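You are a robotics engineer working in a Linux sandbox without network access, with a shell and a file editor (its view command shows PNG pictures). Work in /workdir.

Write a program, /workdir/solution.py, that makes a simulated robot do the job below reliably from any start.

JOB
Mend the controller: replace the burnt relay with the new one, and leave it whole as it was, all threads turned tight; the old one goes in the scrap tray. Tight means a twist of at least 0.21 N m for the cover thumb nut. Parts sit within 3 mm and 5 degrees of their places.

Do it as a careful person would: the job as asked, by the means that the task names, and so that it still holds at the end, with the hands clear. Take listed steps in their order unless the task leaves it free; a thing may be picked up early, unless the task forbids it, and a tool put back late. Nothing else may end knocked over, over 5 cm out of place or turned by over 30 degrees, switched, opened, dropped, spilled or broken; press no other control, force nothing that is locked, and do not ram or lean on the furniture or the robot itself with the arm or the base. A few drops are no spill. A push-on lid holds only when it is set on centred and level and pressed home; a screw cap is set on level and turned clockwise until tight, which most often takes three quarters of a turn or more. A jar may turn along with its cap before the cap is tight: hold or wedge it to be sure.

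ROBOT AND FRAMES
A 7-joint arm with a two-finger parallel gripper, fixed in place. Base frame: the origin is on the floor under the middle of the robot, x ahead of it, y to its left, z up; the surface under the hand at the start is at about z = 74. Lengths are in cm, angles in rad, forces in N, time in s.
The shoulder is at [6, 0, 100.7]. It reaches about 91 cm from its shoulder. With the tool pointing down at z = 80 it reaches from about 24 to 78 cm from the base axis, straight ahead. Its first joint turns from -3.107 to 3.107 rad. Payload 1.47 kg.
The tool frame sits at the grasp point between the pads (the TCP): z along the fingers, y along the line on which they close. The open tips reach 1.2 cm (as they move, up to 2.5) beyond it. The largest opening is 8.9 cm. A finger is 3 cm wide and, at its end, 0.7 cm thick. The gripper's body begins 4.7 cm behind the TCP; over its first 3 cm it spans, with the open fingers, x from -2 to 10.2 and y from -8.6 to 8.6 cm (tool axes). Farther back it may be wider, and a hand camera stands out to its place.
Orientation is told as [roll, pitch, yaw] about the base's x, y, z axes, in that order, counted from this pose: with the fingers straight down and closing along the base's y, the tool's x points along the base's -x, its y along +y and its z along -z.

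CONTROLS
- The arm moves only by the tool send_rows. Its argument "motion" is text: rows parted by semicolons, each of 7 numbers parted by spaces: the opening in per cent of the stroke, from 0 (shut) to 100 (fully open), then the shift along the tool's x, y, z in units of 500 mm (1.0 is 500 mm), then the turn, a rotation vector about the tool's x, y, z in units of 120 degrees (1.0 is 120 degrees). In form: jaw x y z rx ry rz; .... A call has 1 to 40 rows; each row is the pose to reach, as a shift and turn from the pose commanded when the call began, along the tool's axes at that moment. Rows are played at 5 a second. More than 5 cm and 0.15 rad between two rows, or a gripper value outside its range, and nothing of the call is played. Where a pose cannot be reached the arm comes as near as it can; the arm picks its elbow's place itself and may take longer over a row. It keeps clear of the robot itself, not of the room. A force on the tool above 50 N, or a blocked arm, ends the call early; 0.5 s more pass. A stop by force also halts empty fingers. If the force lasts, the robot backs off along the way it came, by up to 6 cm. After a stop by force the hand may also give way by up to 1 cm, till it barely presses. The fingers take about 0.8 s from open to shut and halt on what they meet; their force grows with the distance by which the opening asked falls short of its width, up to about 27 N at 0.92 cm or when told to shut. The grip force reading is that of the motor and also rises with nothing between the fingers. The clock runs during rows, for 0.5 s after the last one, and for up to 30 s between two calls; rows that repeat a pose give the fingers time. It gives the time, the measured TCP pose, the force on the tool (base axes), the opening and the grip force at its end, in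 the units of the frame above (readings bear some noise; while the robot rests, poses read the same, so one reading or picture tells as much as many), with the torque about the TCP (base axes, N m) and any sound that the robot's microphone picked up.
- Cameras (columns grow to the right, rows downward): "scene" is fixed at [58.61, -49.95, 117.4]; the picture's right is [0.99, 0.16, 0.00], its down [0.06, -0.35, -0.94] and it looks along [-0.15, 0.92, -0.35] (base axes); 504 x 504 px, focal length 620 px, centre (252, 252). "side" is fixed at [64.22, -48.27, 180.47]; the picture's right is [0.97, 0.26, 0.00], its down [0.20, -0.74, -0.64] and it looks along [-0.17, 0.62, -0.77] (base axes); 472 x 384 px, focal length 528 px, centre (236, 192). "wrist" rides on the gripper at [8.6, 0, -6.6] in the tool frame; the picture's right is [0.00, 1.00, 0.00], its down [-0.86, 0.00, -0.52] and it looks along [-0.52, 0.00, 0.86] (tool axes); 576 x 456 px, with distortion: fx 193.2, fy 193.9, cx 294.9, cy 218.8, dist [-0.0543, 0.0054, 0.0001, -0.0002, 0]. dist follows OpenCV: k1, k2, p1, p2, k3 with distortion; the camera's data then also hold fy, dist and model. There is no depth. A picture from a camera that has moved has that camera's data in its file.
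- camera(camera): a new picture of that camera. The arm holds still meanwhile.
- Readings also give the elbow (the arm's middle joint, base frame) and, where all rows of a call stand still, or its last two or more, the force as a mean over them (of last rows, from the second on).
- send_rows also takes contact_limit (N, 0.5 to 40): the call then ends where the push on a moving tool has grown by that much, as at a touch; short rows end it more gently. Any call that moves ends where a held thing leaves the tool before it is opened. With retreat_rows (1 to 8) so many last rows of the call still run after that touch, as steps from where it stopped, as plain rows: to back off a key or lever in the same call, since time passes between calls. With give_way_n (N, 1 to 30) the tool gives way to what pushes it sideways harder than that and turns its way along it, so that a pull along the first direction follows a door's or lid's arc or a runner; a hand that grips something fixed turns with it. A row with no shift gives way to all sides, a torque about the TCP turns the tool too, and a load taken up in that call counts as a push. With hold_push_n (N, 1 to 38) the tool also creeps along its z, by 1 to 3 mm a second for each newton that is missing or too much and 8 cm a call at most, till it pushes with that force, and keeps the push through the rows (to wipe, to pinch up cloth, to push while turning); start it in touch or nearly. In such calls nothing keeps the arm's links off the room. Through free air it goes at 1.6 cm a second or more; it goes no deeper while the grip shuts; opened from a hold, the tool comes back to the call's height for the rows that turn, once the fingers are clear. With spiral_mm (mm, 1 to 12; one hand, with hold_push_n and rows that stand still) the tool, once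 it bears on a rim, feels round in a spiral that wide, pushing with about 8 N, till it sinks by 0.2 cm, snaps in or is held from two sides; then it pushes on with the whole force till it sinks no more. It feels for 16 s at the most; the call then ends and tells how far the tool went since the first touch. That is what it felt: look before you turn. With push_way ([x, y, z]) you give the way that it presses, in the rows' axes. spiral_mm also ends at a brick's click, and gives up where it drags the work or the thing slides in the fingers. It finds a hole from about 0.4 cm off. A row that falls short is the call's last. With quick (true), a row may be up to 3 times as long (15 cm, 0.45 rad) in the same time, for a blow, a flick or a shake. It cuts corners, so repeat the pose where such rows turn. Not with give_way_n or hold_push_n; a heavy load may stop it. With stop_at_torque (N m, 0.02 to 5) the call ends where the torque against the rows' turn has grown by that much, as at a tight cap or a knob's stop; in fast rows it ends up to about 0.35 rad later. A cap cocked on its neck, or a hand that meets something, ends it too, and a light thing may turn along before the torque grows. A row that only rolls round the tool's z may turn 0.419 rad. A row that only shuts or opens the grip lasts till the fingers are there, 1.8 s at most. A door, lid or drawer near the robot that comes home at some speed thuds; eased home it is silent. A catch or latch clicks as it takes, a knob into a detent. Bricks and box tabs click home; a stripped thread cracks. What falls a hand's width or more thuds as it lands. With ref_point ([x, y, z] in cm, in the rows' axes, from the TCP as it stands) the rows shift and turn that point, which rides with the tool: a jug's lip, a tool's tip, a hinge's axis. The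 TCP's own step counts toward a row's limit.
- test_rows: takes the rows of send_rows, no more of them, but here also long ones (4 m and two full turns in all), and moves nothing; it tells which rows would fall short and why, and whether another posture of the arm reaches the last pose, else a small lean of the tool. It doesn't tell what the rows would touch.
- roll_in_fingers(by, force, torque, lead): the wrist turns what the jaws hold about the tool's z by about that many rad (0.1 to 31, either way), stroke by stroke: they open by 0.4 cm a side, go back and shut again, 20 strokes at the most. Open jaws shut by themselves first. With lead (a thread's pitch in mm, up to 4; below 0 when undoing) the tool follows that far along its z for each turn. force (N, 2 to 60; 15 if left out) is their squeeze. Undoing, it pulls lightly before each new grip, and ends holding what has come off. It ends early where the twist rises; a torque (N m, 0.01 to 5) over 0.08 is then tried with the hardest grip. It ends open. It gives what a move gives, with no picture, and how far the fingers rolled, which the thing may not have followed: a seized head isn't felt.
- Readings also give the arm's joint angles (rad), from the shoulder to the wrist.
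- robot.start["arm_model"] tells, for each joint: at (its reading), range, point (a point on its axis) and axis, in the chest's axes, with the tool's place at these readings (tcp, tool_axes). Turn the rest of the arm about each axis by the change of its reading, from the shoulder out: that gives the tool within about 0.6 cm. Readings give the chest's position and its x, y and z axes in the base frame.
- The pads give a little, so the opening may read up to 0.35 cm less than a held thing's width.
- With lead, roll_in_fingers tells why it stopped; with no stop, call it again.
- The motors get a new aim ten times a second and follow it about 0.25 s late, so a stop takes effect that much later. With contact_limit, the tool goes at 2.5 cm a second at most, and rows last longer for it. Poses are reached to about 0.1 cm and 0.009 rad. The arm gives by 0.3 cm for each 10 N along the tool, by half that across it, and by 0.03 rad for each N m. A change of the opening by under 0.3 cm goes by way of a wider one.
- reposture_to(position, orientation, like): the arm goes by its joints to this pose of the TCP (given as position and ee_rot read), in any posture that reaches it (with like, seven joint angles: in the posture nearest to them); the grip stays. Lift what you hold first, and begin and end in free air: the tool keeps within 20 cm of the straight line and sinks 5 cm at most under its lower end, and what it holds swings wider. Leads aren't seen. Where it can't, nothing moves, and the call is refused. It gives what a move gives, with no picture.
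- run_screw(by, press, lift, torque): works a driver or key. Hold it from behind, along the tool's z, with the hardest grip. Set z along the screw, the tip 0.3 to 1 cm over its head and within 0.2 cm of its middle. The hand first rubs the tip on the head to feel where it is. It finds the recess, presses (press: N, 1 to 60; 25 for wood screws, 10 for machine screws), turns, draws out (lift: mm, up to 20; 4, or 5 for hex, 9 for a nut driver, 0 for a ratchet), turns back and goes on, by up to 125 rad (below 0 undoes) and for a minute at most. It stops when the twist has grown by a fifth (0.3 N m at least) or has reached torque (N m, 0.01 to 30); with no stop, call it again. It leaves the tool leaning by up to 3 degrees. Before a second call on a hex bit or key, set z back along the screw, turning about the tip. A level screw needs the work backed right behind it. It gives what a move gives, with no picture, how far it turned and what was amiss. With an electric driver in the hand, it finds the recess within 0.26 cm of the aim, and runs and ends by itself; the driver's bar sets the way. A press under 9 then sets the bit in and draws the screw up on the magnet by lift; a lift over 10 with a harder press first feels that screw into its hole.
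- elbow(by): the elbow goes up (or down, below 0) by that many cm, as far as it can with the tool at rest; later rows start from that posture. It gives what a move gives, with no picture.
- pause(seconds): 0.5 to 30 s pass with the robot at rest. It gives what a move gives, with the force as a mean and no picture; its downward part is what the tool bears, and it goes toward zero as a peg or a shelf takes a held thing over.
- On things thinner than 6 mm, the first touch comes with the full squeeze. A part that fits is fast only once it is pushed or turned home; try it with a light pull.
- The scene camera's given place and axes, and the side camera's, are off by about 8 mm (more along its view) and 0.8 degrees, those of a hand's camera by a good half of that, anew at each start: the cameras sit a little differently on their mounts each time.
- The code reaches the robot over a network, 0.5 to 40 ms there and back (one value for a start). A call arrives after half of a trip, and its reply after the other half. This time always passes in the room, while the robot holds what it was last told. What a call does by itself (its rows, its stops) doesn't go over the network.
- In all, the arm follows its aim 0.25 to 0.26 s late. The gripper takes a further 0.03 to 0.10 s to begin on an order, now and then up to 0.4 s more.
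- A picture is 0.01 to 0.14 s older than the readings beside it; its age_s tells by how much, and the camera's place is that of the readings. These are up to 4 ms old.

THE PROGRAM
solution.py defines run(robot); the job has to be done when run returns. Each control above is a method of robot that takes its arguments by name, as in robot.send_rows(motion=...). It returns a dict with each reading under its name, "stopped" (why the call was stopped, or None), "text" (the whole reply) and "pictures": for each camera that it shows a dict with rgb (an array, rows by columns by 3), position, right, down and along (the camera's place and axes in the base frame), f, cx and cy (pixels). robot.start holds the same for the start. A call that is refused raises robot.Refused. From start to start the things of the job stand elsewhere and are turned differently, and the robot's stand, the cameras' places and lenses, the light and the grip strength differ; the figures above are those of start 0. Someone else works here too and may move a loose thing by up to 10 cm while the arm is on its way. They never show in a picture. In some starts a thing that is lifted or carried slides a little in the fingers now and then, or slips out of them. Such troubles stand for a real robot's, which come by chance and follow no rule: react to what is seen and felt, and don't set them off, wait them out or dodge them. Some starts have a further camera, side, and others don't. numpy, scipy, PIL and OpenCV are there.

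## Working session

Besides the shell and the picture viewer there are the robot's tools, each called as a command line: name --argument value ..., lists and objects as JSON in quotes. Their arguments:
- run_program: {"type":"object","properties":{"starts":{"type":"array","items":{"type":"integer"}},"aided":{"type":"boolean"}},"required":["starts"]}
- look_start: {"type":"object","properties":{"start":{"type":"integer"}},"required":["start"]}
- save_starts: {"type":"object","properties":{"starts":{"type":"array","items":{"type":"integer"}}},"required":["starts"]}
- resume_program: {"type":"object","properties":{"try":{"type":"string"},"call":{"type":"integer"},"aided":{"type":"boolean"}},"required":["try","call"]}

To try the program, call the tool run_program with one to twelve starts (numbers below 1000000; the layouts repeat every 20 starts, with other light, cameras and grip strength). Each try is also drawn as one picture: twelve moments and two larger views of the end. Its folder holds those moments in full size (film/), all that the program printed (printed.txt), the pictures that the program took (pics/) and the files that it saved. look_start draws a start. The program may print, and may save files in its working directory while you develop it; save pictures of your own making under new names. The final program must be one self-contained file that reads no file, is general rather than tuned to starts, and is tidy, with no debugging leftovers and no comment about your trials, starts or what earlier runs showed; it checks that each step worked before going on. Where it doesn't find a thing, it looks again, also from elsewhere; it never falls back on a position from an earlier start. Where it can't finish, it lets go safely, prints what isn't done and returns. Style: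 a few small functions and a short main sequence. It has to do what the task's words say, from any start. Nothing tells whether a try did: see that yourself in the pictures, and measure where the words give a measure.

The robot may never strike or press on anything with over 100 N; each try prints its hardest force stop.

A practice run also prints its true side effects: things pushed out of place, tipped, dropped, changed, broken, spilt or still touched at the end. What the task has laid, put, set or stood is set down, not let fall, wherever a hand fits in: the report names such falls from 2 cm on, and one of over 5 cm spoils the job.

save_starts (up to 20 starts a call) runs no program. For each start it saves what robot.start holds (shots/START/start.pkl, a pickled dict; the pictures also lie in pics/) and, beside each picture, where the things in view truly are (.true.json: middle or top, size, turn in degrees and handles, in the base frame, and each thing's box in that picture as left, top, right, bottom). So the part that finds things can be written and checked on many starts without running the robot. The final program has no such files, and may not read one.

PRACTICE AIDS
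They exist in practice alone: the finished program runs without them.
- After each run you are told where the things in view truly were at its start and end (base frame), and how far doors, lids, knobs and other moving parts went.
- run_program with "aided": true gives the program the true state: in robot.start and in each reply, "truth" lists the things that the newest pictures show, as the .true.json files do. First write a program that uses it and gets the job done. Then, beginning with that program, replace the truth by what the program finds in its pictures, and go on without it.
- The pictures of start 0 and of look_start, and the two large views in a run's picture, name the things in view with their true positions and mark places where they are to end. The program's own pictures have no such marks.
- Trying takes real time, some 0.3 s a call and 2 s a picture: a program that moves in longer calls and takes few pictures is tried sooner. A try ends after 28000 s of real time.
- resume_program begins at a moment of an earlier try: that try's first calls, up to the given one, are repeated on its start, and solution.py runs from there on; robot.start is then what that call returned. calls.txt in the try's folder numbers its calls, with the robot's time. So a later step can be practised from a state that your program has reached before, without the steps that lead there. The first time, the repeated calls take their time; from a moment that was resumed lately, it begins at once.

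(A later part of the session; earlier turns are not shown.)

```bash
cd /workdir; ls; ls runs; ls dev; cat dev/lib2.py; cat dev/e6.py
```

```text
dev
pics
runs
shots
solution.py
start0
sum.py
002_start0
003_start0
004_start0
005_start0
006_start0
007_start1
007_start11
007_start18
007_start6
008_start1
008_start11
008_start18
008_start6
009_start0
009_start11
009_start13
009_start16
009_start18
009_start2
009_start3
009_start4
009_start5
009_start7
009_start8
009_start9
e1.py
e2.py
e3.py
e4.py
e5.py
e6.py
lib0.py
lib1.py
lib2.py
mont.py
t1.py
vis.py
import numpy as np, cv2, pickle, time
from scipy.spatial.transform import Rotation as Rot
np.set_printoptions(precision=2, suppress=True, linewidth=150)
DOWN = np.diag([-1., 1., -1.]); UP = np.array([0, 0, 1.])
def Rz(a): return Rot.from_euler('z', a).as_matrix()
def Ry(a): return Rot.from_euler('y', a).as_matrix()
def wrap(a): return (a + np.pi) % (2 * np.pi) - np.pi
FR = dict(c=np.zeros(3), yaw=0.)
P = lambda u, v, z: FR['c'] + Rz(FR['yaw']) @ np.array([u, v, 0.]) + [0, 0, z]
Y = lambda d, pitch=0: Rz(FR['yaw'] + np.radians(d)) @ DOWN @ Ry(np.radians(pitch))
def loc(p): return Rz(FR['yaw']).T @ (np.array(p) - FR['c'])
def frame(rd):
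    t = [t for t in rd['truth'] if t['name'] in ('kiln controller', 'controller cover')][-1]
    FR['c'] = np.array(t['centre']) * [1, 1, 0]; FR['yaw'] = np.radians(t['yaw'])
SKIP = ('t','position','ee_rot','ft_force','moment','gripper_width','finger_force','joint angles','elbow','chest position','chest axes',"joints allow a turn about the tool's z of")
class Stop(Exception): pass
class Arm:
    def __init__(s, robot):
        s.r = robot; s.known = {}; s.take(robot.start); s.jaw = s.last['gripper_width']; s.log = []; s.sync()
    def sync(s): s.cp, s.cR = s.p.copy(), s.R.copy()
    def truth(s, rd):
        s.T = rd.get('truth', [])
    def take(s, rd):
        s.last = rd; s.truth(rd)
        s.p = np.array(rd['position'], float)
        s.R = Rot.from_euler('xyz', rd['ee_rot']).as_matrix() @ DOWN
        s.q7 = rd['joint angles'][6]; s.w = rd['gripper_width']
        return rd
    @property
    def yaw(s): return np.arctan2(-s.cR[0, 1], s.cR[1, 1])
    def show(s, tag=''):
        d = s.last
        near = [f"{t['name'][:12]}{s.R.T @ (t['centre'] - s.p)}y{t['yaw'] - np.degrees(s.yaw):.0f}t{t['tilt']}" for t in s.T if 'centre' in t and np.linalg.norm(t['centre'] - s.p) < 3.3]
        print(f"[{tag}] t={d['t']} p={loc(d['position'])} e={loc(s.p) - loc(s.cp)} er={Rot.from_matrix(s.cR.T @ s.R).as_rotvec() * 100} F={d['ft_force']} M={d['moment']} w={d['gripper_width']} q={np.round(d['joint angles'],2)[[2,6]]}", near, [l[:70] for l in d['text'].split('\n') if l.split(':')[0] not in SKIP])
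    def rows(s, rows, tag='', **kw):
        txt = '; '.join(' '.join(f'{x:.6f}' for x in [np.clip(j / 8.9 * 100, 0, 100), *(np.array(d) / 50), *(np.array(w) / np.radians(120))]) for j, d, w in rows)
        s.jaw = rows[-1][0]
        s.take(s.r.send_rows(motion=txt, **kw)); st = s.last['stopped'] or ''
        d, w = s.cR @ rows[-1][1], rows[-1][2]
        if "row's line" in st and np.linalg.norm(w) < 1e-3 and d @ d > 0: s.cp = s.cp + d * ((s.p - s.cp) @ d) / (d @ d)
        elif st or 'hold_push_n' in kw or 'out of reach' in s.last['text']: s.sync()
        else: s.cp, s.cR = s.cp + d, s.cR @ Rot.from_rotvec(w).as_matrix()
        s.show(tag)
        if 'out of reach' in s.last['text']: raise RuntimeError(s.last['text'])
        if 'left the tool' in st: raise Stop(st)
        return st
    def go(s, p=None, R=None, jaw=None, step=4., hold=0, tag='', **kw):
        jaw = s.jaw if jaw is None else jaw
        d = np.zeros(3) if p is None else s.cR.T @ (np.array(p) - s.cp)
        w = np.zeros(3) if R is None else Rot.from_matrix(s.cR.T @ R).as_rotvec()
        n = min(40 - hold, max(1, int(np.ceil(max(np.linalg.norm(d) / step, np.linalg.norm(w) / .145)))))
        st = s.rows([(jaw, d * f, w * f) for f in [(i + 1) / n for i in range(n)] + [1] * hold], tag, **kw)
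        if st and not kw: raise RuntimeError(st)
        return st
    def roll(s, dyaw, tag='roll', dz=0, rate=.41, **kw):
        n = max(1, int(np.ceil(abs(dyaw) / rate)))
        return s.rows([(s.jaw, np.array([0, 0, -dz * (i + 1) / n]), np.array([0, 0, -dyaw * (i + 1) / n])) for i in range(n)], tag, **kw)
    def spin(s, R, p=None, **kw):
        dl = min((wrap(np.arctan2(-R[0, 1], R[1, 1]) - s.yaw) + 2 * np.pi * k for k in (-1, 0, 1)), key=lambda x: abs(s.q7 - x))
        if abs(dl) > .6: s.roll(dl)
        s.go(p, R, **kw)
    def call(s, name, **kw):
        s.take(getattr(s.r, name)(**kw)); s.show(name)
        if name != 'pause': s.sync()
        return s.last
    def pic(s, tag, cam='wrist'):
        rd = s.r.camera(camera=cam); s.truth(rd); c = dict(rd['pictures'][cam])
        c['png'] = cv2.imencode('.png', np.ascontiguousarray(c.pop('rgb')))[1]
        s.log.append(dict(c, tag=tag, cam=cam, p=s.p, R=s.R, w=s.w, truth=s.T, t=s.last['t']))
        print('PIC', len(s.log) - 1, tag)
    def find(s, name, near):
        c = [t for t in s.T if t['name'] == name and 'centre' in t]
        if not c: raise RuntimeError('no ' + name)
        t = min(c, key=lambda t: np.linalg.norm(t['centre'] - near))
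        print('   T', name, loc(t['centre']), t['yaw'], t['tilt'], 'MOVED' if np.linalg.norm((t['centre'] - near)[:2]) > .6 else '')
        return np.array(t['centre']), np.radians(t['yaw']), t['tilt']
    def save(s): pickle.dump(s.log, open('log.pkl', 'wb'))
Z = np.zeros(3)
def regrip(a, dyaw):
    n = int(np.ceil(abs(dyaw) / .41))
    a.rows([(3.7, Z, Z)] + [(3.7, Z, -UP * dyaw * (i + 1) / n) for i in range(n)] + [(3.7, Z, -UP * dyaw), (0, Z, -UP * dyaw)], 'regrip')
def put(a, p, jaw, tag):
    a.go(p + [0, 0, 1.2]); a.go(p - [0, 0, .6], step=.3, contact_limit=3, tag='put'); a.pic(tag + '_put'); a.go(jaw=jaw); a.go(a.cp * [1, 1, 0] + [0, 0, 89]); a.pic(tag + '_parked')
def unscrew(a, side, park):
    a.spin(Y(-180 if side < 0 else -180), P(10.8 * side, 0, 89), jaw=4.2); a.pic('nut_hover')
    c, _, _ = a.find('cover thumb nut', P(10.8 * side, 0, 82.4))
    a.roll(a.q7 - 2.5)
    a.go(c + [0, 0, 3.5]); a.go(c + [0, 0, 1.95], step=.5, contact_limit=5); a.go(jaw=0, hold=1)
    a.roll(.2, rate=.1)
    for k in range(10):
        a.roll(4.8 if k == 0 else 5., dz=5 / 62.83)
        if k >= 6:
            z = a.cp.copy()
            if not a.go(z + [0, 0, .8], step=.2, contact_limit=4, tag='pull'): break
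            a.go(z)
        regrip(a, -5.)
    a.go(a.cp + [0, 0, 1]); a.spin(Y(-90)); a.pic('nut_held')
    a.go(park * [1, 1, 0] + [0, 0, a.cp[2]]); put(a, park, 4.4, 'nut')
def pick(a, name, near, dz, jaw, tag, yawoff=0):
    a.spin(Y(0), near * [1, 1, 0] + [0, 0, 90], jaw=jaw); a.pic(tag + '_hover')
    c, yaw, tilt = a.find(name, near)
    yaw = FR['yaw'] + wrap(2 * (yaw - FR['yaw'])) / 2
    a.spin(Rz(yaw) @ DOWN, c + [0, 0, dz + 4]); a.pic(tag + '_near')
    c, _, _ = a.find(name, c)
    a.go(c + [0, 0, dz], step=.5, contact_limit=6); a.go(jaw=0, hold=1); a.pic(tag + '_grip')
def seat(a, p, top, tag, off):
    p = p + Rz(FR['yaw']) @ np.r_[off, 0]
    a.spin(Y(0), p + [0, 0, top + 1.5]); a.pic(tag + '_over')
    a.go(p + [0, 0, top + .4]); a.go(p - [0, 0, .3], step=.2, contact_limit=4, tag='seat'); a.pic(tag + '_touch')
    if a.p[2] > p[2] + .3:
        a.go(hold=2, hold_push_n=8 if tag != 'relay' else 20, spiral_mm=4, tag='spiral'); a.pic(tag + '_spiral')
def run(robot):
    a = Arm(robot); frame(robot.start); t0 = time.time()
    try: job(a)
    except Stop as e:
        print('DROPPED', e); a.go(a.cp + [0, 0, 6], jaw=6); a.pic('drop'); a.pic('drop', 'scene')
        for t in a.T: print(t['name'], loc(t.get('centre', t.get('top'))), t['yaw'], t.get('tilt'))
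        a.spin(Y(-90), a.cp + [0, 0, 3]); a.pic('drop')
    finally: a.save(); print('wall', time.time() - t0)
def job(a):
    rng = np.random.default_rng(int(abs(a.p[0]) * 100)); ang = rng.uniform(0, 6.3); off = rng.choice([0, .1, .2, .3]) * np.array([np.cos(ang), np.sin(ang)]); print('OFF', off)
    a.go(a.cp * [1, 1, 0] + [0, 0, max(104, a.cp[2])])
    a.spin(Y(0), P(4, -4, 100)); a.pic('survey')
    a.go(P(5, 0, 91), Y(0, -15)); a.pic('survey')
    a.go(R=Y(0)); a.spin(Y(-90), P(0, -7, 92)); a.pic('survey')
    a.spin(Y(-180, 25), P(2, 0, 90)); a.pic('survey'); a.go(R=Y(-180))
    parks = [P(-8, -13.5, 76.62), P(-15, -13.5, 76.62)]
    unscrew(a, 1, parks[0]); unscrew(a, -1, parks[1])
    pick(a, 'controller cover', P(0, 0, 82.7), 1.7, 4, 'cover')
    a.go(P(0, 0, 86), step=.6); a.pic('cover_held'); a.go(P(-29, 0, 86.5)); put(a, P(-29, 0, 77), 4, 'cover')
    pick(a, 'keeper bar', P(0, 0, 80.7), 2.2, 3.8, 'bar')
    a.go(P(0, 0, 86), step=.6); a.pic('bar_held'); a.go(P(-32, -13, 86)); put(a, P(-32, -13, 76.6), 3.8, 'bar')
    a.go(P(2, 0, 90), jaw=5); a.pic('open')
    slot = loc(a.find('burnt relay', P(0, 0, 78))[0])[0].round(1); print('SLOT', slot)
    pick(a, 'burnt relay', P(slot, 0, 77.8), 2.5, 5, 'burnt')
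    a.go(a.cp + [0, 0, 2], step=.3, tag='pull'); a.go(a.cp * [1, 1, 0] + [0, 0, 88.5]); a.pic('burnt_held')
    a.go(P(23, 5, 88.5)); a.pic('tray')
    c, _, _ = a.find('scrap tray', P(25, 6, 75.5))
    a.go(c * [1, 1, 0] + [0, 0, 88.5]); put(a, c * [1, 1, 0] + [0, 0, 79.4], 5, 'burnt')
    a.spin(Y(-90), P(22, -10, 98), jaw=5.5); a.pic('spare_wide')
    c = min((np.array(t['centre']) for t in a.T if t['name'] == 'relay'), key=lambda c: c[2])
    c, yaw, tilt = a.find('relay', c)
    az = np.arctan2(c[1], c[0] - 6); yaw = az + np.pi + wrap(2 * (yaw - az)) / 2
    for d in (np.pi / 2 * np.sign(wrap(az + np.pi - yaw)), 0):
        a.spin(Rz(yaw + d) @ DOWN, c * [1, 1, 0] + [0, 0, 88]); a.pic('spare_hover')
    c, _, _ = a.find('relay', c)
    a.go(c + [0, 0, 7]); a.pic('spare_near')
    c, _, _ = a.find('relay', c)
    if tilt > 20: return
    a.go(c + [0, 0, 2.5], step=.5, contact_limit=6); a.go(jaw=0, hold=1); a.pic('spare_grip')
    a.go(a.cp * [1, 1, 0] + [0, 0, 88.5]); a.pic('spare_held'); a.spin(Y(0)); a.go(P(slot, 0, 88.5)); a.pic('spare_above')
    seat(a, P(slot, 0, 80.3), 2., 'relay', off)
    for k in range(2): a.go(a.cp - [0, 0, .3], step=.15, hold=2, tag='press')
    a.go(a.p); a.go(jaw=5); a.go(P(slot, 0, 89)); a.pic('relay_in'); a.find('relay', P(slot, 0, 77.8))
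    pick(a, 'keeper bar', P(-32, -13, 74.4), 2.2, 3.8, 'bar2')
    a.go(a.cp * [1, 1, 0] + [0, 0, 86]); a.pic('bar2_held'); a.go(P(0, 0, 86))
    seat(a, P(0, 0, 82.9), 2.1, 'bar', off); a.go(jaw=3.8); a.go(P(0, 0, 89)); a.pic('bar_in'); a.find('keeper bar', P(0, 0, 80.7))
    pick(a, 'controller cover', P(-29, 0, 75.3), 1.7, 4, 'cover2')
    a.go(a.cp * [1, 1, 0] + [0, 0, 86.5]); a.pic('cover2_held'); a.go(P(0, 0, 86.5))
    seat(a, P(0, 0, 84.4), 1., 'cover', off); a.go(jaw=4); a.go(P(0, 0, 89)); a.pic('cover_in'); a.find('controller cover', P(0, 0, 82.7))
    for side, park in zip((1, -1), parks):
        a.spin(Y(-90), park * [1, 1, 0] + [0, 0, 88], jaw=4.4); a.pic('nut2_hover')
        c, _, _ = a.find('cover thumb nut', park)
        a.go(c + [0, 0, 6]); a.pic('nut2_near'); c, _, _ = a.find('cover thumb nut', c)
        a.go(c + [0, 0, 1.95], step=.5, contact_limit=5); a.go(jaw=0, hold=1)
        a.go(a.cp * [1, 1, 0] + [0, 0, 87]); a.pic('nut2_held'); a.go(P(10.8 * side, 0, 87)); a.pic('nut2_over')
        k, _, _ = a.find('controller cover', P(0, 0, 82.7))
        p = P(10.8 * side, 0, 0) + (k - FR['c']) * [1, 1, 0] + Rz(FR['yaw']) @ np.r_[off, 0]
        a.roll(a.q7 + 2.5); a.go(p + [0, 0, 85.6]); a.go(p + [0, 0, 84.5], step=.2, contact_limit=3, tag='touch')
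        a.go(a.cp - [0, 0, .1])
        for k in range(10):
            st = a.roll(-5., dz=-5 / 62.83, stop_at_torque=.12)
            if k == 0:
                z = a.cp.copy(); held = a.go(z + [0, 0, .6], step=.2, contact_limit=4, tag='pull'); a.pic('nut2_first')
                if not held: print('NOT ENGAGED'); return
                a.go(z)
            if st: break
            regrip(a, 5.)
        a.call('roll_in_fingers', by=3, lead=1., torque=.3); a.jaw = 4.2
        a.go(a.cp * [1, 1, 0] + [0, 0, 89]); a.pic('nut_on'); a.find('cover thumb nut', P(10.8 * side, 0, 82.4))
```

```bash
cd /workdir; cat dev/vis.py dev/mont.py; ls -la runs/009_start*/log.pkl; cat shots/0/pics/000_scene.true.json | head -c 3000
```

```text
import numpy as np, cv2, json, pickle
def load(path):
    d=json.load(open(path[:-4]+'.json')); d['rgb']=cv2.imread(path)[:,:,::-1].copy(); return d
def proj(c,P):
    q=(np.asarray(P,float)-np.array(c['position']))@np.array([c['right'],c['down'],c['along']]).T
    z=np.maximum(q[...,2],1e-3); x=q[...,0]/z;y=q[...,1]/z
    if 'dist' in c:
        k1,k2,p1,p2,k3=c['dist']; r=np.minimum(x*x+y*y,9); g=1+k1*r+k2*r*r+k3*r**3
        x,y=x*g+2*p1*x*y+p2*(r+2*x*x),y*g+p1*(r+2*y*y)+2*p2*x*y
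    return np.stack([c['cx']+c['f']*x,c['cy']+c.get('fy',c['f'])*y],-1)
def ortho(c,org,yaw,z,ur,vr,res):
    u,v=np.meshgrid(np.arange(ur[0],ur[1],res),np.arange(vr[1],vr[0],-res))
    P=np.stack([org[0]+u*np.cos(yaw)-v*np.sin(yaw),org[1]+u*np.sin(yaw)+v*np.cos(yaw),u*0+z],-1)
    m=proj(c,P).astype(np.float32)
    return cv2.remap(c['rgb'],m[...,0],m[...,1],cv2.INTER_LINEAR)
def grid(im,ur,vr,res,step):
    im=im.copy()
    for u in np.arange(np.ceil(ur[0]/step)*step,ur[1],step):
        x=int(round((u-ur[0])/res)); ov=im.copy(); cv2.line(ov,(x,0),(x,9999),(0,255,0),1); im=cv2.addWeighted(im,.75,ov,.25,0); cv2.putText(im,'%g'%u,(x,10),0,.35,(0,255,255))
    for v in np.arange(np.ceil(vr[0]/step)*step,vr[1],step):
        y=int(round((vr[1]-v)/res)); ov=im.copy(); cv2.line(ov,(0,y),(9999,y),(0,255,0),1); im=cv2.addWeighted(im,.75,ov,.25,0); cv2.putText(im,'%g'%v,(0,y),0,.35,(0,255,255))
    return im
import sys,cv2,numpy as np,glob,os
def mont(files,cols=3,scale=1.0,out='/tmp/m.png'):
    ims=[]
    for f in files:
        i=cv2.imread(f); i=cv2.resize(i,None,fx=scale,fy=scale,interpolation=cv2.INTER_CUBIC if scale>1 else cv2.INTER_AREA)
        cv2.putText(i,os.path.basename(f)[:-4],(3,14),0,.5,(0,255,0),1); ims.append(i)
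    h=max(i.shape[0] for i in ims);w=max(i.shape[1] for i in ims)
    ims=[np.pad(i,((0,h-i.shape[0]),(0,w-i.shape[1]),(0,0))) for i in ims]
    while len(ims)%cols: ims.append(ims[0]*0)
    cv2.imwrite(out,np.vstack([np.hstack(ims[k:k+cols]) for k in range(0,len(ims),cols)]))
if __name__=='__main__':
    mont(sys.argv[3:],int(sys.argv[1]),float(sys.argv[2]))
-rw-r--r-- 1 agent agent 26104829 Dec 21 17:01 runs/009_start0/log.pkl
-rw-r--r-- 1 agent agent 23515476 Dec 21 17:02 runs/009_start11/log.pkl
-rw-r--r-- 1 agent agent 24517993 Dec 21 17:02 runs/009_start13/log.pkl
-rw-r--r-- 1 agent agent  5510235 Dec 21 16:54 runs/009_start16/log.pkl
-rw-r--r-- 1 agent agent 12626965 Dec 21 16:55 runs/009_start18/log.pkl
-rw-r--r-- 1 agent agent 23177258 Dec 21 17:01 runs/009_start2/log.pkl
-rw-r--r-- 1 agent agent 22995915 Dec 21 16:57 runs/009_start3/log.pkl
-rw-r--r-- 1 agent agent 14223483 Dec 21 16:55 runs/009_start4/log.pkl
-rw-r--r-- 1 agent agent 20673183 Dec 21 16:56 runs/009_start5/log.pkl
-rw-r--r-- 1 agent agent 24134259 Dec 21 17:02 runs/009_start7/log.pkl
-rw-r--r-- 1 agent agent 23696179 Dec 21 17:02 runs/009_start8/log.pkl
-rw-r--r-- 1 agent agent 24105143 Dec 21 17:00 runs/009_start9/log.pkl
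{"time_s": 0.0, "things": [{"name": "controller cover", "centre": [44.3, 38.9, 82.7], "size": [26.0, 16.0, 2.7], "yaw": -45.0, "tilt": 0, "foot_top_z": [81.4, 84.1], "box": [164, 237, 344, 313]}, {"name": "relay", "centre": [68.5, 7.8, 76.5], "size": [2.8, 3.4, 5.0], "yaw": 57.0, "tilt": 0, "foot_top_z": [74.0, 79.0], "box": [406, 402, 450, 461]}, {"name": "cover thumb nut", "centre": [36.6, 46.5, 82.4], "size": [2.8, 2.8, 1.4], "yaw": -45.0, "tilt": 0, "foot_top_z": [81.7, 83.1], "box": [203, 239, 220, 252]}, {"name": "cover thumb nut", "centre": [51.9, 31.3, 82.4], "size": [2.8, 2.8, 1.4], "yaw": -45.0, "tilt": 0, "foot_top_z": [81.7, 83.1], "box": [284, 278, 303, 295]}, {"name": "scrap tray", "top": [66.2, 25.5, 74.4], "size": [10.8, 8.8], "yaw": -45.0}, {"name": "kiln controller", "centre": [44.3, 38.9, 78.2], "size": [26.0, 16.0, 8.4], "yaw": -45.0, "tilt": 0, "foot_top_z": [74.0, 82.4], "box": [164, 258, 345, 360]}]}
```

```bash
cd /workdir; for s in 0 2 3 7 8 9 11 13; do echo == $s; grep -E "^OFF|\[seat\]|\[spiral\]|\[press\]|MOVED|NOT ENG|DROPPED" runs/009_start$s/printed.txt | cut -c1-330; done
```

```text
== 0
OFF [-0.02  0.1 ]
[seat] t=250.7 p=[-0.01 -0.04 81.06] e=[ 0.01 -0.13  0.  ] er=[ 0.2  -0.2  -0.04] F=[-0.5, -0.1, -1.1] M=[0.02, -0.01, 0.01] w=3.4 q=[ 0.61 -1.29] ['relay[ 0.07 -0.03  2.46]y180t0', 'kiln control[ 0.07 -0.03  2.86]y0t0'] ['stopped in row 11: the force on the tool changed by as much as was ask']
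[spiral] t=254.8 p=[-0.02 -0.05 80.27] e=[0. 0. 0.] er=[0. 0. 0.] F=[0.2, -1.4, -0.5] M=[0.02, -0.08, 0.0] w=3.4 q=[ 0.6  -1.28] ['relay[ 0.04 -0.02  2.47]y180t0', 'kiln control[ 0.05 -0.02  2.07]y-0t0'] ['mean force: [-2.01, -2.06, 8.59]', 'the tool went since the first touch: [-0.02, -0.05, -0.59]', 'heard: snap', 'stopped in 
[press] t=256.2 p=[-0.03 -0.04 80.26] e=[-0.01  0.01  0.29] er=[ 0.2 -0.2  0. ] F=[-2.1, -2.3, 5.3] M=[-0.08, 0.1, -0.01] w=3.4 q=[ 0.6  -1.28] ['relay[ 0.04 -0.02  2.46]y180t0', 'kiln control[ 0.04 -0.02  2.06]y-0t0'] ['mean force: [-2.01, -2.56, 5.64]']
[press] t=257.5 p=[-0.04 -0.04 80.26] e=[-0.01  0.01  0.59] er=[ 0.2 -0.2  0. ] F=[-4.4, -6.3, 13.5] M=[-0.14, 0.11, -0.06] w=3.4 q=[ 0.6  -1.28] ['relay[ 0.04 -0.03  2.46]y180t0', 'kiln control[ 0.04 -0.03  2.06]y-0t0'] ['mean force: [-4.4, -6.02, 13.44]']
[seat] t=276.1 p=[ 0.04  0.19 84.92] e=[0.05 0.09 0.  ] er=[ 0.5  -0.2   0.06] F=[0.0, -0.5, -1.1] M=[-0.01, 0.03, 0.02] w=2.19 q=[ 0.64 -1.32] ['keeper bar[ 0.04 -0.04  2.12]y0t0'] ['stopped in row 4: the force on the tool changed by as much as was aske']
[spiral] t=279.7 p=[ 0.04  0.06 82.88] e=[0. 0. 0.] er=[0. 0. 0.] F=[0.4, 0.2, 0.5] M=[0.03, 0.02, 0.0] w=2.19 q=[ 0.63 -1.31] ['keeper bar[ 0.04 -0.06  2.08]y-0t0'] ['mean force: [-0.94, -1.32, 3.67]', 'the tool went since the first touch: [-0.12, -0.09, -2.04]', 'stopped in row 3: it sank and bears again, or is held from two s
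   T controller cover [-34.65   0.71  75.3 ] -45.0 0 MOVED
[seat] t=298.9 p=[-0.06  0.06 84.46] e=[-0.04 -0.04  0.  ] er=[ 0.2  -0.2  -0.04] F=[0.9, 0.4, -2.4] M=[0.02, 0.0, 0.02] w=1.58 q=[ 0.62 -1.32] ['controller c[-0.05 -0.05  1.66]y0t0'] ['stopped in row 9: the force on the tool changed by as much as was aske']
== 2
OFF [0. 0.]
[seat] t=249.4 p=[-0.01  0.04 81.12] e=[-0.01  0.04  0.  ] er=[ 0.2  -0.4   0.36] F=[-0.7, 0.1, -0.5] M=[-0.01, 0.03, 0.01] w=3.37 q=[ 1.14 -0.91] ['relay[ 0.   -0.03  2.52]y0t0', 'kiln control[ 0.   -0.03  2.92]y0t0'] ['stopped in row 10: the force on the tool changed by as much as was ask']
[spiral] t=254.3 p=[-0.01  0.02 80.28] e=[0. 0. 0.] er=[0. 0. 0.] F=[-0.2, -0.3, 0.8] M=[0.06, 0.0, -0.05] w=3.37 q=[ 1.11 -0.91] ['relay[-0.   -0.02  2.48]y0t0', 'kiln control[-0.   -0.02  2.08]y0t0'] ['mean force: [-1.47, -1.87, 7.52]', 'the tool went since the first touch: [-0.01, -0.01, -0.58]', 'heard: snap', 'stopped in ro
[press] t=255.8 p=[-0.01  0.03 80.28] e=[-0.01  0.01  0.3 ] er=[ 0.2 -0.2 -0.3] F=[-0.8, -2.7, 6.5] M=[0.03, 0.04, 0.0] w=3.37 q=[ 1.11 -0.91] ['relay[-0.   -0.02  2.48]y0t0', 'kiln control[-0.01 -0.02  2.08]y0t0'] ['mean force: [-1.81, -3.46, 6.98]']
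[press] t=257.1 p=[-0.01  0.03 80.28] e=[-0.01  0.01  0.6 ] er=[ 0.2 -0.2 -0.3] F=[-3.7, -6.1, 14.6] M=[-0.12, 0.18, -0.04] w=3.37 q=[ 1.11 -0.91] ['relay[-0.   -0.02  2.48]y0t0', 'kiln control[-0.01 -0.02  2.08]y0t0'] ['mean force: [-2.79, -6.02, 13.87]']
[seat] t=276.7 p=[-0.06  0.03 82.88] e=[-0.06  0.03  0.  ] er=[ 0.2  -0.3  -0.04] F=[0.2, -0.6, 1.3] M=[0.01, -0.01, 0.0] w=2.2 q=[ 1.15 -0.96] ['keeper bar[-0.05 -0.02  2.08]y0t0'] ['stopped in row 14: the force on the tool changed by as much as was ask']
[seat] t=295.2 p=[-0.01  0.07 84.31] e=[-0.01  0.07  0.  ] er=[ 0.3  -0.2   0.06] F=[0.9, -0.2, -3.7] M=[0.16, -0.13, 0.04] w=1.61 q=[ 1.17 -0.99] ['controller c[-0.08  0.    1.51]y0t0'] ['stopped in row 9: the force on the tool changed by as much as was aske']
== 3
OFF [-0.12 -0.16]
[seat] t=244.1 p=[-0.16 -0.11 83.01] e=[-0.04  0.05  0.  ] er=[-0.3  -0.7   0.76] F=[0.8, -1.7, 1.2] M=[-0.03, -0.11, -0.01] w=3.4 q=[ 1.16 -0.94] [] ['stopped in row 2: the force on the tool changed by as much as was aske']
[spiral] t=250.9 p=[ 0.11  0.04 82.04] e=[0. 0. 0.] er=[0. 0. 0.] F=[1.0, -0.1, 0.4] M=[0.09, -0.04, -0.08] w=3.4 q=[ 1.13 -0.96] [] ['mean force: [3.05, -2.5, 7.47]', 'the tool went since the first touch: [0.31, -0.06, -0.97]', 'heard: snap', 'stopped in row 3: it sank and bears again, or is held from two sides; ']
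[press] t=252.3 p=[ 0.11  0.06 82.04] e=[0.   0.03 0.3 ] er=[ 0.3 -0.   0. ] F=[-1.2, -2.8, 7.3] M=[-0.07, 0.07, 0.01] w=3.4 q=[ 1.13 -0.96] [] ['mean force: [-0.72, -3.23, 7.07]']
[press] t=253.6 p=[ 0.1   0.07 82.04] e=[-0.01  0.04  0.6 ] er=[ 0.5 -0.2  0. ] F=[-2.7, -6.9, 15.5] M=[-0.12, 0.12, -0.08] w=3.4 q=[ 1.13 -0.96] [] ['mean force: [-2.49, -6.44, 15.63]']
[seat] t=271.7 p=[-0.08 -0.04 83.05] e=[0.03 0.12 0.  ] er=[ 0.3  -0.4  -0.04] F=[0.5, -0.4, 0.1] M=[-0.03, 0.0, 0.01] w=2.18 q=[ 1.12 -0.98] ['keeper bar[-0.01 -0.02  2.25]y0t0'] ['stopped in row 14: the force on the tool changed by as much as was ask']
   T controller cover [-33.38  -3.11  75.3 ] -45.0 0 MOVED
[seat] t=289.1 p=[-0.12 -0.21 84.09] e=[-0.   -0.04 -0.01] er=[0.3  0.   0.16] F=[0.8, -0.7, -0.9] M=[0.01, 0.01, 0.0] w=0.0 q=[ 1.14 -1.  ] ['keeper bar[-0.05  0.14  3.29]y0t1'] []
   T controller cover [-36.2   -5.23  75.3 ] -44.0 0 MOVED
   T controller cover [-36.2   -5.23  75.3 ] -44.0 0 MOVED
DROPPED stopped in row 10: the held thing left the tool; the commanded pose is now the measured one
== 7
OFF [-0.09 -0.04]
[seat] t=240.1 p=[ 0.01 -0.01 81.1 ] e=[0.11 0.02 0.  ] er=[ 0.   -0.    0.36] F=[0.7, 0.0, 0.0] M=[0.0, 0.0, -0.01] w=3.39 q=[ 0.21 -1.48] ['relay[0.01 0.01 2.5 ]y0t0', 'kiln control[0.01 0.01 2.9 ]y0t0'] ['stopped in row 11: the force on the tool changed by as much as was ask']
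[spiral] t=243.8 p=[ 0.04  0.01 80.29] e=[0. 0. 0.] er=[0. 0. 0.] F=[0.9, -0.7, 1.1] M=[0.06, 0.02, 0.02] w=3.39 q=[ 0.21 -1.48] ['relay[ 0.05 -0.    2.49]y0t0', 'kiln control[ 0.05 -0.01  2.09]y0t0'] ['mean force: [0.26, -3.05, 8.06]', 'the tool went since the first touch: [0.04, -0.03, -0.82]', 'heard: snap', 'stopped in row 3
[press] t=245.2 p=[ 0.04  0.01 80.29] e=[0.  0.  0.3] er=[-0.   0.1 -0.2] F=[-0.5, -1.6, 5.5] M=[0.01, 0.11, 0.05] w=3.39 q=[ 0.21 -1.48] ['relay[ 0.04 -0.    2.49]y0t0', 'kiln control[ 0.04 -0.01  2.09]y0t0'] ['mean force: [-1.73, -2.98, 5.93]']
[press] t=246.5 p=[ 0.04  0.03 80.29] e=[0.   0.01 0.6 ] er=[ 0.1  0.1 -0.2] F=[-3.7, -6.2, 12.8] M=[-0.04, 0.15, 0.02] w=3.39 q=[ 0.21 -1.48] ['relay[ 0.04 -0.02  2.49]y0t0', 'kiln control[ 0.04 -0.02  2.09]y0t0'] ['mean force: [-4.09, -4.88, 12.46]']
[seat] t=265.0 p=[-0.04  0.05 82.89] e=[0.06 0.09 0.  ] er=[ 0.4  -0.2  -0.04] F=[-0.6, 0.0, 1.0] M=[-0.13, -0.05, -0.05] w=2.21 q=[ 0.29 -1.47] ['keeper bar[-0.03 -0.04  2.09]y0t0'] ['stopped in row 14: the force on the tool changed by as much as was ask']
[seat] t=281.8 p=[-0.01 -0.01 85.26] e=[0.08 0.02 0.  ] er=[0.5  0.   0.16] F=[0.3, -1.6, -2.8] M=[-0.07, -0.06, -0.06] w=1.61 q=[ 0.38 -1.47] ['controller c[ 0.06 -0.05  1.66]y0t0'] ['stopped in row 5: the force on the tool changed by as much as was aske']
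[spiral] t=288.8 p=[ 0.16 -0.13 84.34] e=[0. 0. 0.] er=[0. 0. 0.] F=[2.1, 1.0, -0.7] M=[0.04, -0.04, 0.04] w=1.61 q=[ 0.38 -1.47] ['controller c[ 0.01 -0.03  1.64]y0t0'] ['mean force: [0.52, -1.96, 3.56]', 'the tool went since the first touch: [-0.01, -0.23, -0.04]', 'stopped in row 3: it sank and bears again, or is held from tw
== 8
OFF [0.02 0.2 ]
[seat] t=254.1 p=[ 0.04  0.18 81.28] e=[ 0.02 -0.02  0.  ] er=[ 0.2  -0.2  -0.14] F=[-0.4, 0.1, 1.3] M=[0.0, -0.04, 0.03] w=3.39 q=[-0.25 -1.85] ['relay[-0.02  0.03  2.58]y0t0', 'kiln control[ 0.05 -0.18  3.08]y0t0'] ['stopped in row 9: the force on the tool changed by as much as was aske']
[spiral] t=257.4 p=[-0.02 -0.01 80.32] e=[0. 0. 0.] er=[0. 0. 0.] F=[-0.3, 0.0, 0.8] M=[-0.01, -0.02, 0.02] w=3.39 q=[-0.24 -1.86] ['relay[-0.03  0.    2.52]y-0t0', 'kiln control[-0.03  0.    2.12]y-0t0'] ['mean force: [-2.18, -2.56, 9.32]', 'the tool went since the first touch: [-0.16, -0.11, -0.93]', 'heard: snap', 'stopped in
[press] t=258.8 p=[-0.03  0.   80.32] e=[-0.01  0.01  0.3 ] er=[ 0.2 -0.   0. ] F=[-2.0, -2.8, 5.9] M=[-0.02, -0.02, 0.0] w=3.39 q=[-0.24 -1.86] ['relay[-0.04 -0.    2.52]y-0t0', 'kiln control[-0.03 -0.    2.12]y-0t0'] ['mean force: [-2.13, -1.84, 6.5]']
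[press] t=260.1 p=[-0.02  0.01 80.32] e=[-0.    0.01  0.6 ] er=[ 0.2 -0.   0. ] F=[-5.2, -3.5, 12.2] M=[-0.16, 0.09, -0.04] w=3.39 q=[-0.24 -1.86] ['relay[-0.03 -0.01  2.52]y-0t0', 'kiln control[-0.03 -0.01  2.12]y-0t0'] ['mean force: [-4.57, -3.53, 12.29]']
[seat] t=278.6 p=[ 0.03  0.25 85.01] e=[0.01 0.06 0.  ] er=[-0.   -0.2  -0.14] F=[-0.3, -1.8, 1.0] M=[-0.05, -0.05, 0.02] w=2.19 q=[-0.23 -1.82] ['keeper bar[0.17 0.03 2.21]y0t0'] ['stopped in row 5: the force on the tool changed by as much as was aske']
[spiral] t=283.7 p=[ 0.23  0.08 82.93] e=[0. 0. 0.] er=[0. 0. 0.] F=[0.9, 0.6, -0.8] M=[0.0, -0.06, -0.02] w=2.19 q=[-0.22 -1.82] ['keeper bar[0.16 0.   2.13]y0t0'] ['mean force: [-1.87, -1.31, 4.76]', 'the tool went since the first touch: [-0.01, -0.25, -2.08]', 'stopped in row 3: it sank and bears again, or is held from two si
[seat] t=299.6 p=[ 0.04  0.23 85.33] e=[0.01 0.03 0.  ] er=[0.2  0.4  0.36] F=[-0.2, -0.6, -3.0] M=[0.09, 0.08, 0.02] w=1.59 q=[-0.2  -1.81] ['controller c[-0.04 -0.02  1.53]y0t0'] ['stopped in row 5: the force on the tool changed by as much as was aske']
[spiral] t=305.7 p=[ 0.   -0.07 84.29] e=[0. 0. 0.] er=[0. 0. 0.] F=[-0.9, 1.6, -1.7] M=[0.22, 0.21, 0.02] w=1.59 q=[-0.19 -1.79] ['controller c[-0.05  0.    1.49]y-0t0'] ['mean force: [-1.19, -0.17, 3.14]', 'the tool went since the first touch: [-0.24, -0.24, -1.05]', 'stopped in row 3: it sank and bears again, or is held from 
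== 9
OFF [-0.17  0.1 ]
[seat] t=241.2 p=[-0.13  0.16 81.22] e=[0.04 0.05 0.  ] er=[ 0.   -0.2   0.26] F=[0.7, -1.7, 0.7] M=[-0.11, 0.0, 0.08] w=3.38 q=[ 1.48 -0.78] ['relay[ 0.02 -0.01  2.52]y180t0', 'kiln control[-0.12 -0.16  3.02]y0t0'] ['stopped in row 10: the force on the tool changed by as much as was ask']
[spiral] t=246.7 p=[ 0.02  0.05 80.34] e=[0. 0. 0.] er=[0. 0. 0.] F=[-0.2, -1.0, -0.8] M=[-0.03, -0.06, -0.01] w=3.38 q=[ 1.46 -0.79] ['relay[0.09 0.04 2.54]y180t0', 'kiln control[ 0.02 -0.03  2.14]y0t0'] ['mean force: [-0.55, -3.48, 7.89]', 'the tool went since the first touch: [0.01, -0.21, -0.9]', 'heard: snap', 'stopped in r
[press] t=248.1 p=[ 0.01  0.06 80.34] e=[-0.01  0.01  0.3 ] er=[0. 0. 0.] F=[-1.1, -3.4, 7.7] M=[-0.13, -0.02, 0.0] w=3.38 q=[ 1.46 -0.79] ['relay[0.08 0.03 2.54]y180t1', 'kiln control[ 0.01 -0.04  2.14]y0t0'] ['mean force: [-1.08, -3.36, 7.11]']
[press] t=249.4 p=[-0.    0.06 80.34] e=[-0.02  0.01  0.6 ] er=[ 0.2 -0.4  0. ] F=[-1.9, -6.1, 13.3] M=[-0.22, -0.01, 0.04] w=3.38 q=[ 1.45 -0.79] ['relay[0.08 0.04 2.54]y180t1', 'kiln control[ 0.   -0.04  2.14]y0t0'] ['mean force: [-2.14, -5.24, 13.83]']
[seat] t=266.2 p=[-0.1  0.1 84.9] e=[ 0.07 -0.    0.  ] er=[0.2  0.3  0.16] F=[0.1, -1.1, 0.1] M=[-0.02, 0.03, 0.0] w=2.2 q=[ 1.55 -0.86] ['keeper bar[-0.03 -0.02  2.2 ]y0t0'] ['stopped in row 5: the force on the tool changed by as much as was aske']
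[spiral] t=284.8 p=[-0.06 -0.04 82.93] e=[0. 0. 0.] er=[0. 0. 0.] F=[-1.3, -0.3, 7.6] M=[-0.06, -0.06, -0.16] w=2.2 q=[ 1.48 -0.86] ['keeper bar[ 0.01 -0.05  2.23]y-0t0'] ['mean force: [0.17, -0.55, 6.59]', 'the tool went since the first touch: [-0.06, -0.11, -0.05]']
[seat] t=301.6 p=[-0.02 -0.01 84.25] e=[ 0.15 -0.11  0.  ] er=[-0.2   0.3  -0.14] F=[0.4, 0.1, -2.7] M=[-0.04, 0.05, -0.02] w=1.59 q=[ 1.5 -0.9] ['controller c[0.12 0.   1.45]y0t0'] ['stopped in row 9: the force on the tool changed by as much as was aske']
NOT ENGAGED
== 11
OFF [-0.1   0.02]
   T scrap tray [23.1  2.9 75.5] -110.0 0 MOVED
[seat] t=249.9 p=[-0.13  0.03 81.15] e=[-0.03  0.01  0.  ] er=[-0.   -0.1  -0.18] F=[-0.9, -0.9, -0.3] M=[-0.01, 0.04, 0.01] w=3.43 q=[-0.46 -1.52] ['relay[-0.03 -0.03  2.55]y-0t0', 'kiln control[-0.13 -0.03  2.95]y-0t0'] ['stopped in row 10: the force on the tool changed by as much as was ask']
[spiral] t=253.1 p=[-0.11  0.01 80.3 ] e=[0. 0. 0.] er=[0. 0. 0.] F=[-1.1, -0.5, 1.8] M=[0.01, 0.04, -0.05] w=3.43 q=[-0.46 -1.54] ['relay[-0.01 -0.02  2.5 ]y-0t0', 'kiln control[-0.11 -0.02  2.1 ]y-0t0'] ['mean force: [-2.96, -0.54, 9.45]', 'the tool went since the first touch: [-0.03, -0.01, -0.82]', 'heard: snap', 'stopped in
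[press] t=254.5 p=[-0.11  0.01 80.3 ] e=[0.  0.  0.3] er=[0.1 0.  0. ] F=[-3.3, -0.5, 7.8] M=[-0.04, 0.05, -0.06] w=3.43 q=[-0.46 -1.54] ['relay[-0.01 -0.02  2.5 ]y-0t0', 'kiln control[-0.11 -0.01  2.1 ]y-0t0'] ['mean force: [-3.94, -0.7, 7.97]']
[press] t=255.8 p=[-0.11  0.02 80.3 ] e=[0.   0.01 0.6 ] er=[0.1 0.  0. ] F=[-7.0, -0.7, 14.6] M=[-0.08, 0.21, -0.1] w=3.43 q=[-0.46 -1.55] ['relay[-0.01 -0.03  2.5 ]y-0t0', 'kiln control[-0.11 -0.02  2.1 ]y-0t0'] ['mean force: [-7.3, -0.48, 15.72]']
[seat] t=274.8 p=[-0.08  0.1  83.02] e=[0.02 0.08 0.  ] er=[ 0.3  -0.   -0.18] F=[-0.8, 0.2, 1.8] M=[-0.28, 0.02, -0.03] w=2.18 q=[-0.41 -1.51] ['keeper bar[0.02 0.01 2.32]y-0t0'] ['stopped in row 14: the force on the tool changed by as much as was ask']
[seat] t=293.0 p=[-0.04  0.05 84.42] e=[0.06 0.03 0.  ] er=[ 0.1  -0.2   0.02] F=[0.9, 0.2, -3.0] M=[0.03, 0.03, 0.03] w=1.63 q=[-0.34 -1.5 ] ['controller c[ 0.06 -0.05  1.62]y-0t0'] ['stopped in row 9: the force on the tool changed by as much as was aske']
== 13
OFF [ 0.02 -0.2 ]
   T scrap tray [22.2   3.68 75.5 ] -107.0 0 MOVED
[seat] t=245.1 p=[ 0.08 -0.04 80.75] e=[0.07 0.16 0.  ] er=[-0.7  -0.    0.16] F=[2.0, 2.1, 0.4] M=[0.1, -0.13, 0.02] w=3.37 q=[-0.25 -1.75] ['relay[0.08 0.03 2.35]y0t0', 'kiln control[0.08 0.02 2.55]y0t0'] ['stopped in row 12: the force on the tool changed by as much as was ask']
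[spiral] t=248.3 p=[ 0.12  0.05 80.18] e=[0. 0. 0.] er=[0. 0. 0.] F=[-0.6, 1.2, 0.2] M=[0.04, -0.1, 0.01] w=3.37 q=[-0.24 -1.77] ['relay[ 0.09 -0.02  2.38]y0t1', 'kiln control[ 0.1  -0.02  1.98]y0t0'] ['mean force: [-0.73, 0.36, 8.23]', 'the tool went since the first touch: [0.09, 0.04, -0.54]', 'heard: snap', 'stopped in row 3:
[press] t=249.7 p=[ 0.11  0.06 80.18] e=[-0.01  0.01  0.3 ] er=[0. 0. 0.] F=[-3.5, -2.1, 6.3] M=[-0.03, 0.04, 0.01] w=3.37 q=[-0.24 -1.77] ['relay[ 0.08 -0.02  2.38]y0t1', 'kiln control[ 0.09 -0.03  1.98]y0t0'] ['mean force: [-1.87, -2.06, 6.52]']
[press] t=251.0 p=[ 0.11  0.08 80.18] e=[-0.01  0.03  0.6 ] er=[ 0.4 -0.1  0. ] F=[-4.5, -5.0, 13.1] M=[-0.17, 0.08, 0.0] w=3.37 q=[-0.24 -1.77] ['relay[ 0.08 -0.04  2.38]y0t1', 'kiln control[ 0.08 -0.04  1.98]y0t0'] ['mean force: [-5.35, -4.7, 13.07]']
   T keeper bar [-36.63 -11.17  74.4 ] -45.0 0 MOVED
[seat] t=270.7 p=[ 0.04 -0.08 83.01] e=[0.02 0.11 0.  ] er=[ 0.3  -0.2   0.16] F=[1.2, 0.4, 1.0] M=[0.12, 0.08, 0.0] w=2.2 q=[-0.2  -1.72] ['keeper bar[ 0.05 -0.05  2.21]y0t0'] ['stopped in row 14: the force on the tool changed by as much as was ask']
[seat] t=288.0 p=[-0.01 -0.11 85.24] e=[-0.03  0.09  0.  ] er=[-0.2   0.   -0.04] F=[0.6, 0.7, -4.1] M=[0.02, -0.02, -0.06] w=1.61 q=[-0.15 -1.7 ] ['controller c[-0.01 -0.04  1.64]y0t0'] ['stopped in row 5: the force on the tool changed by as much as was aske']
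[spiral] t=305.6 p=[-0.06  0.11 84.24] e=[0. 0. 0.] er=[0. 0. 0.] F=[-4.7, -6.7, 7.5] M=[0.04, -0.08, -0.06] w=1.61 q=[-0.09 -1.68] ['controller c[ 0.01 -0.03  1.54]y-0t0'] ['mean force: [0.44, 0.26, 4.09]', 'the tool went since the first touch: [0.11, 0.19, -0.16]']
```

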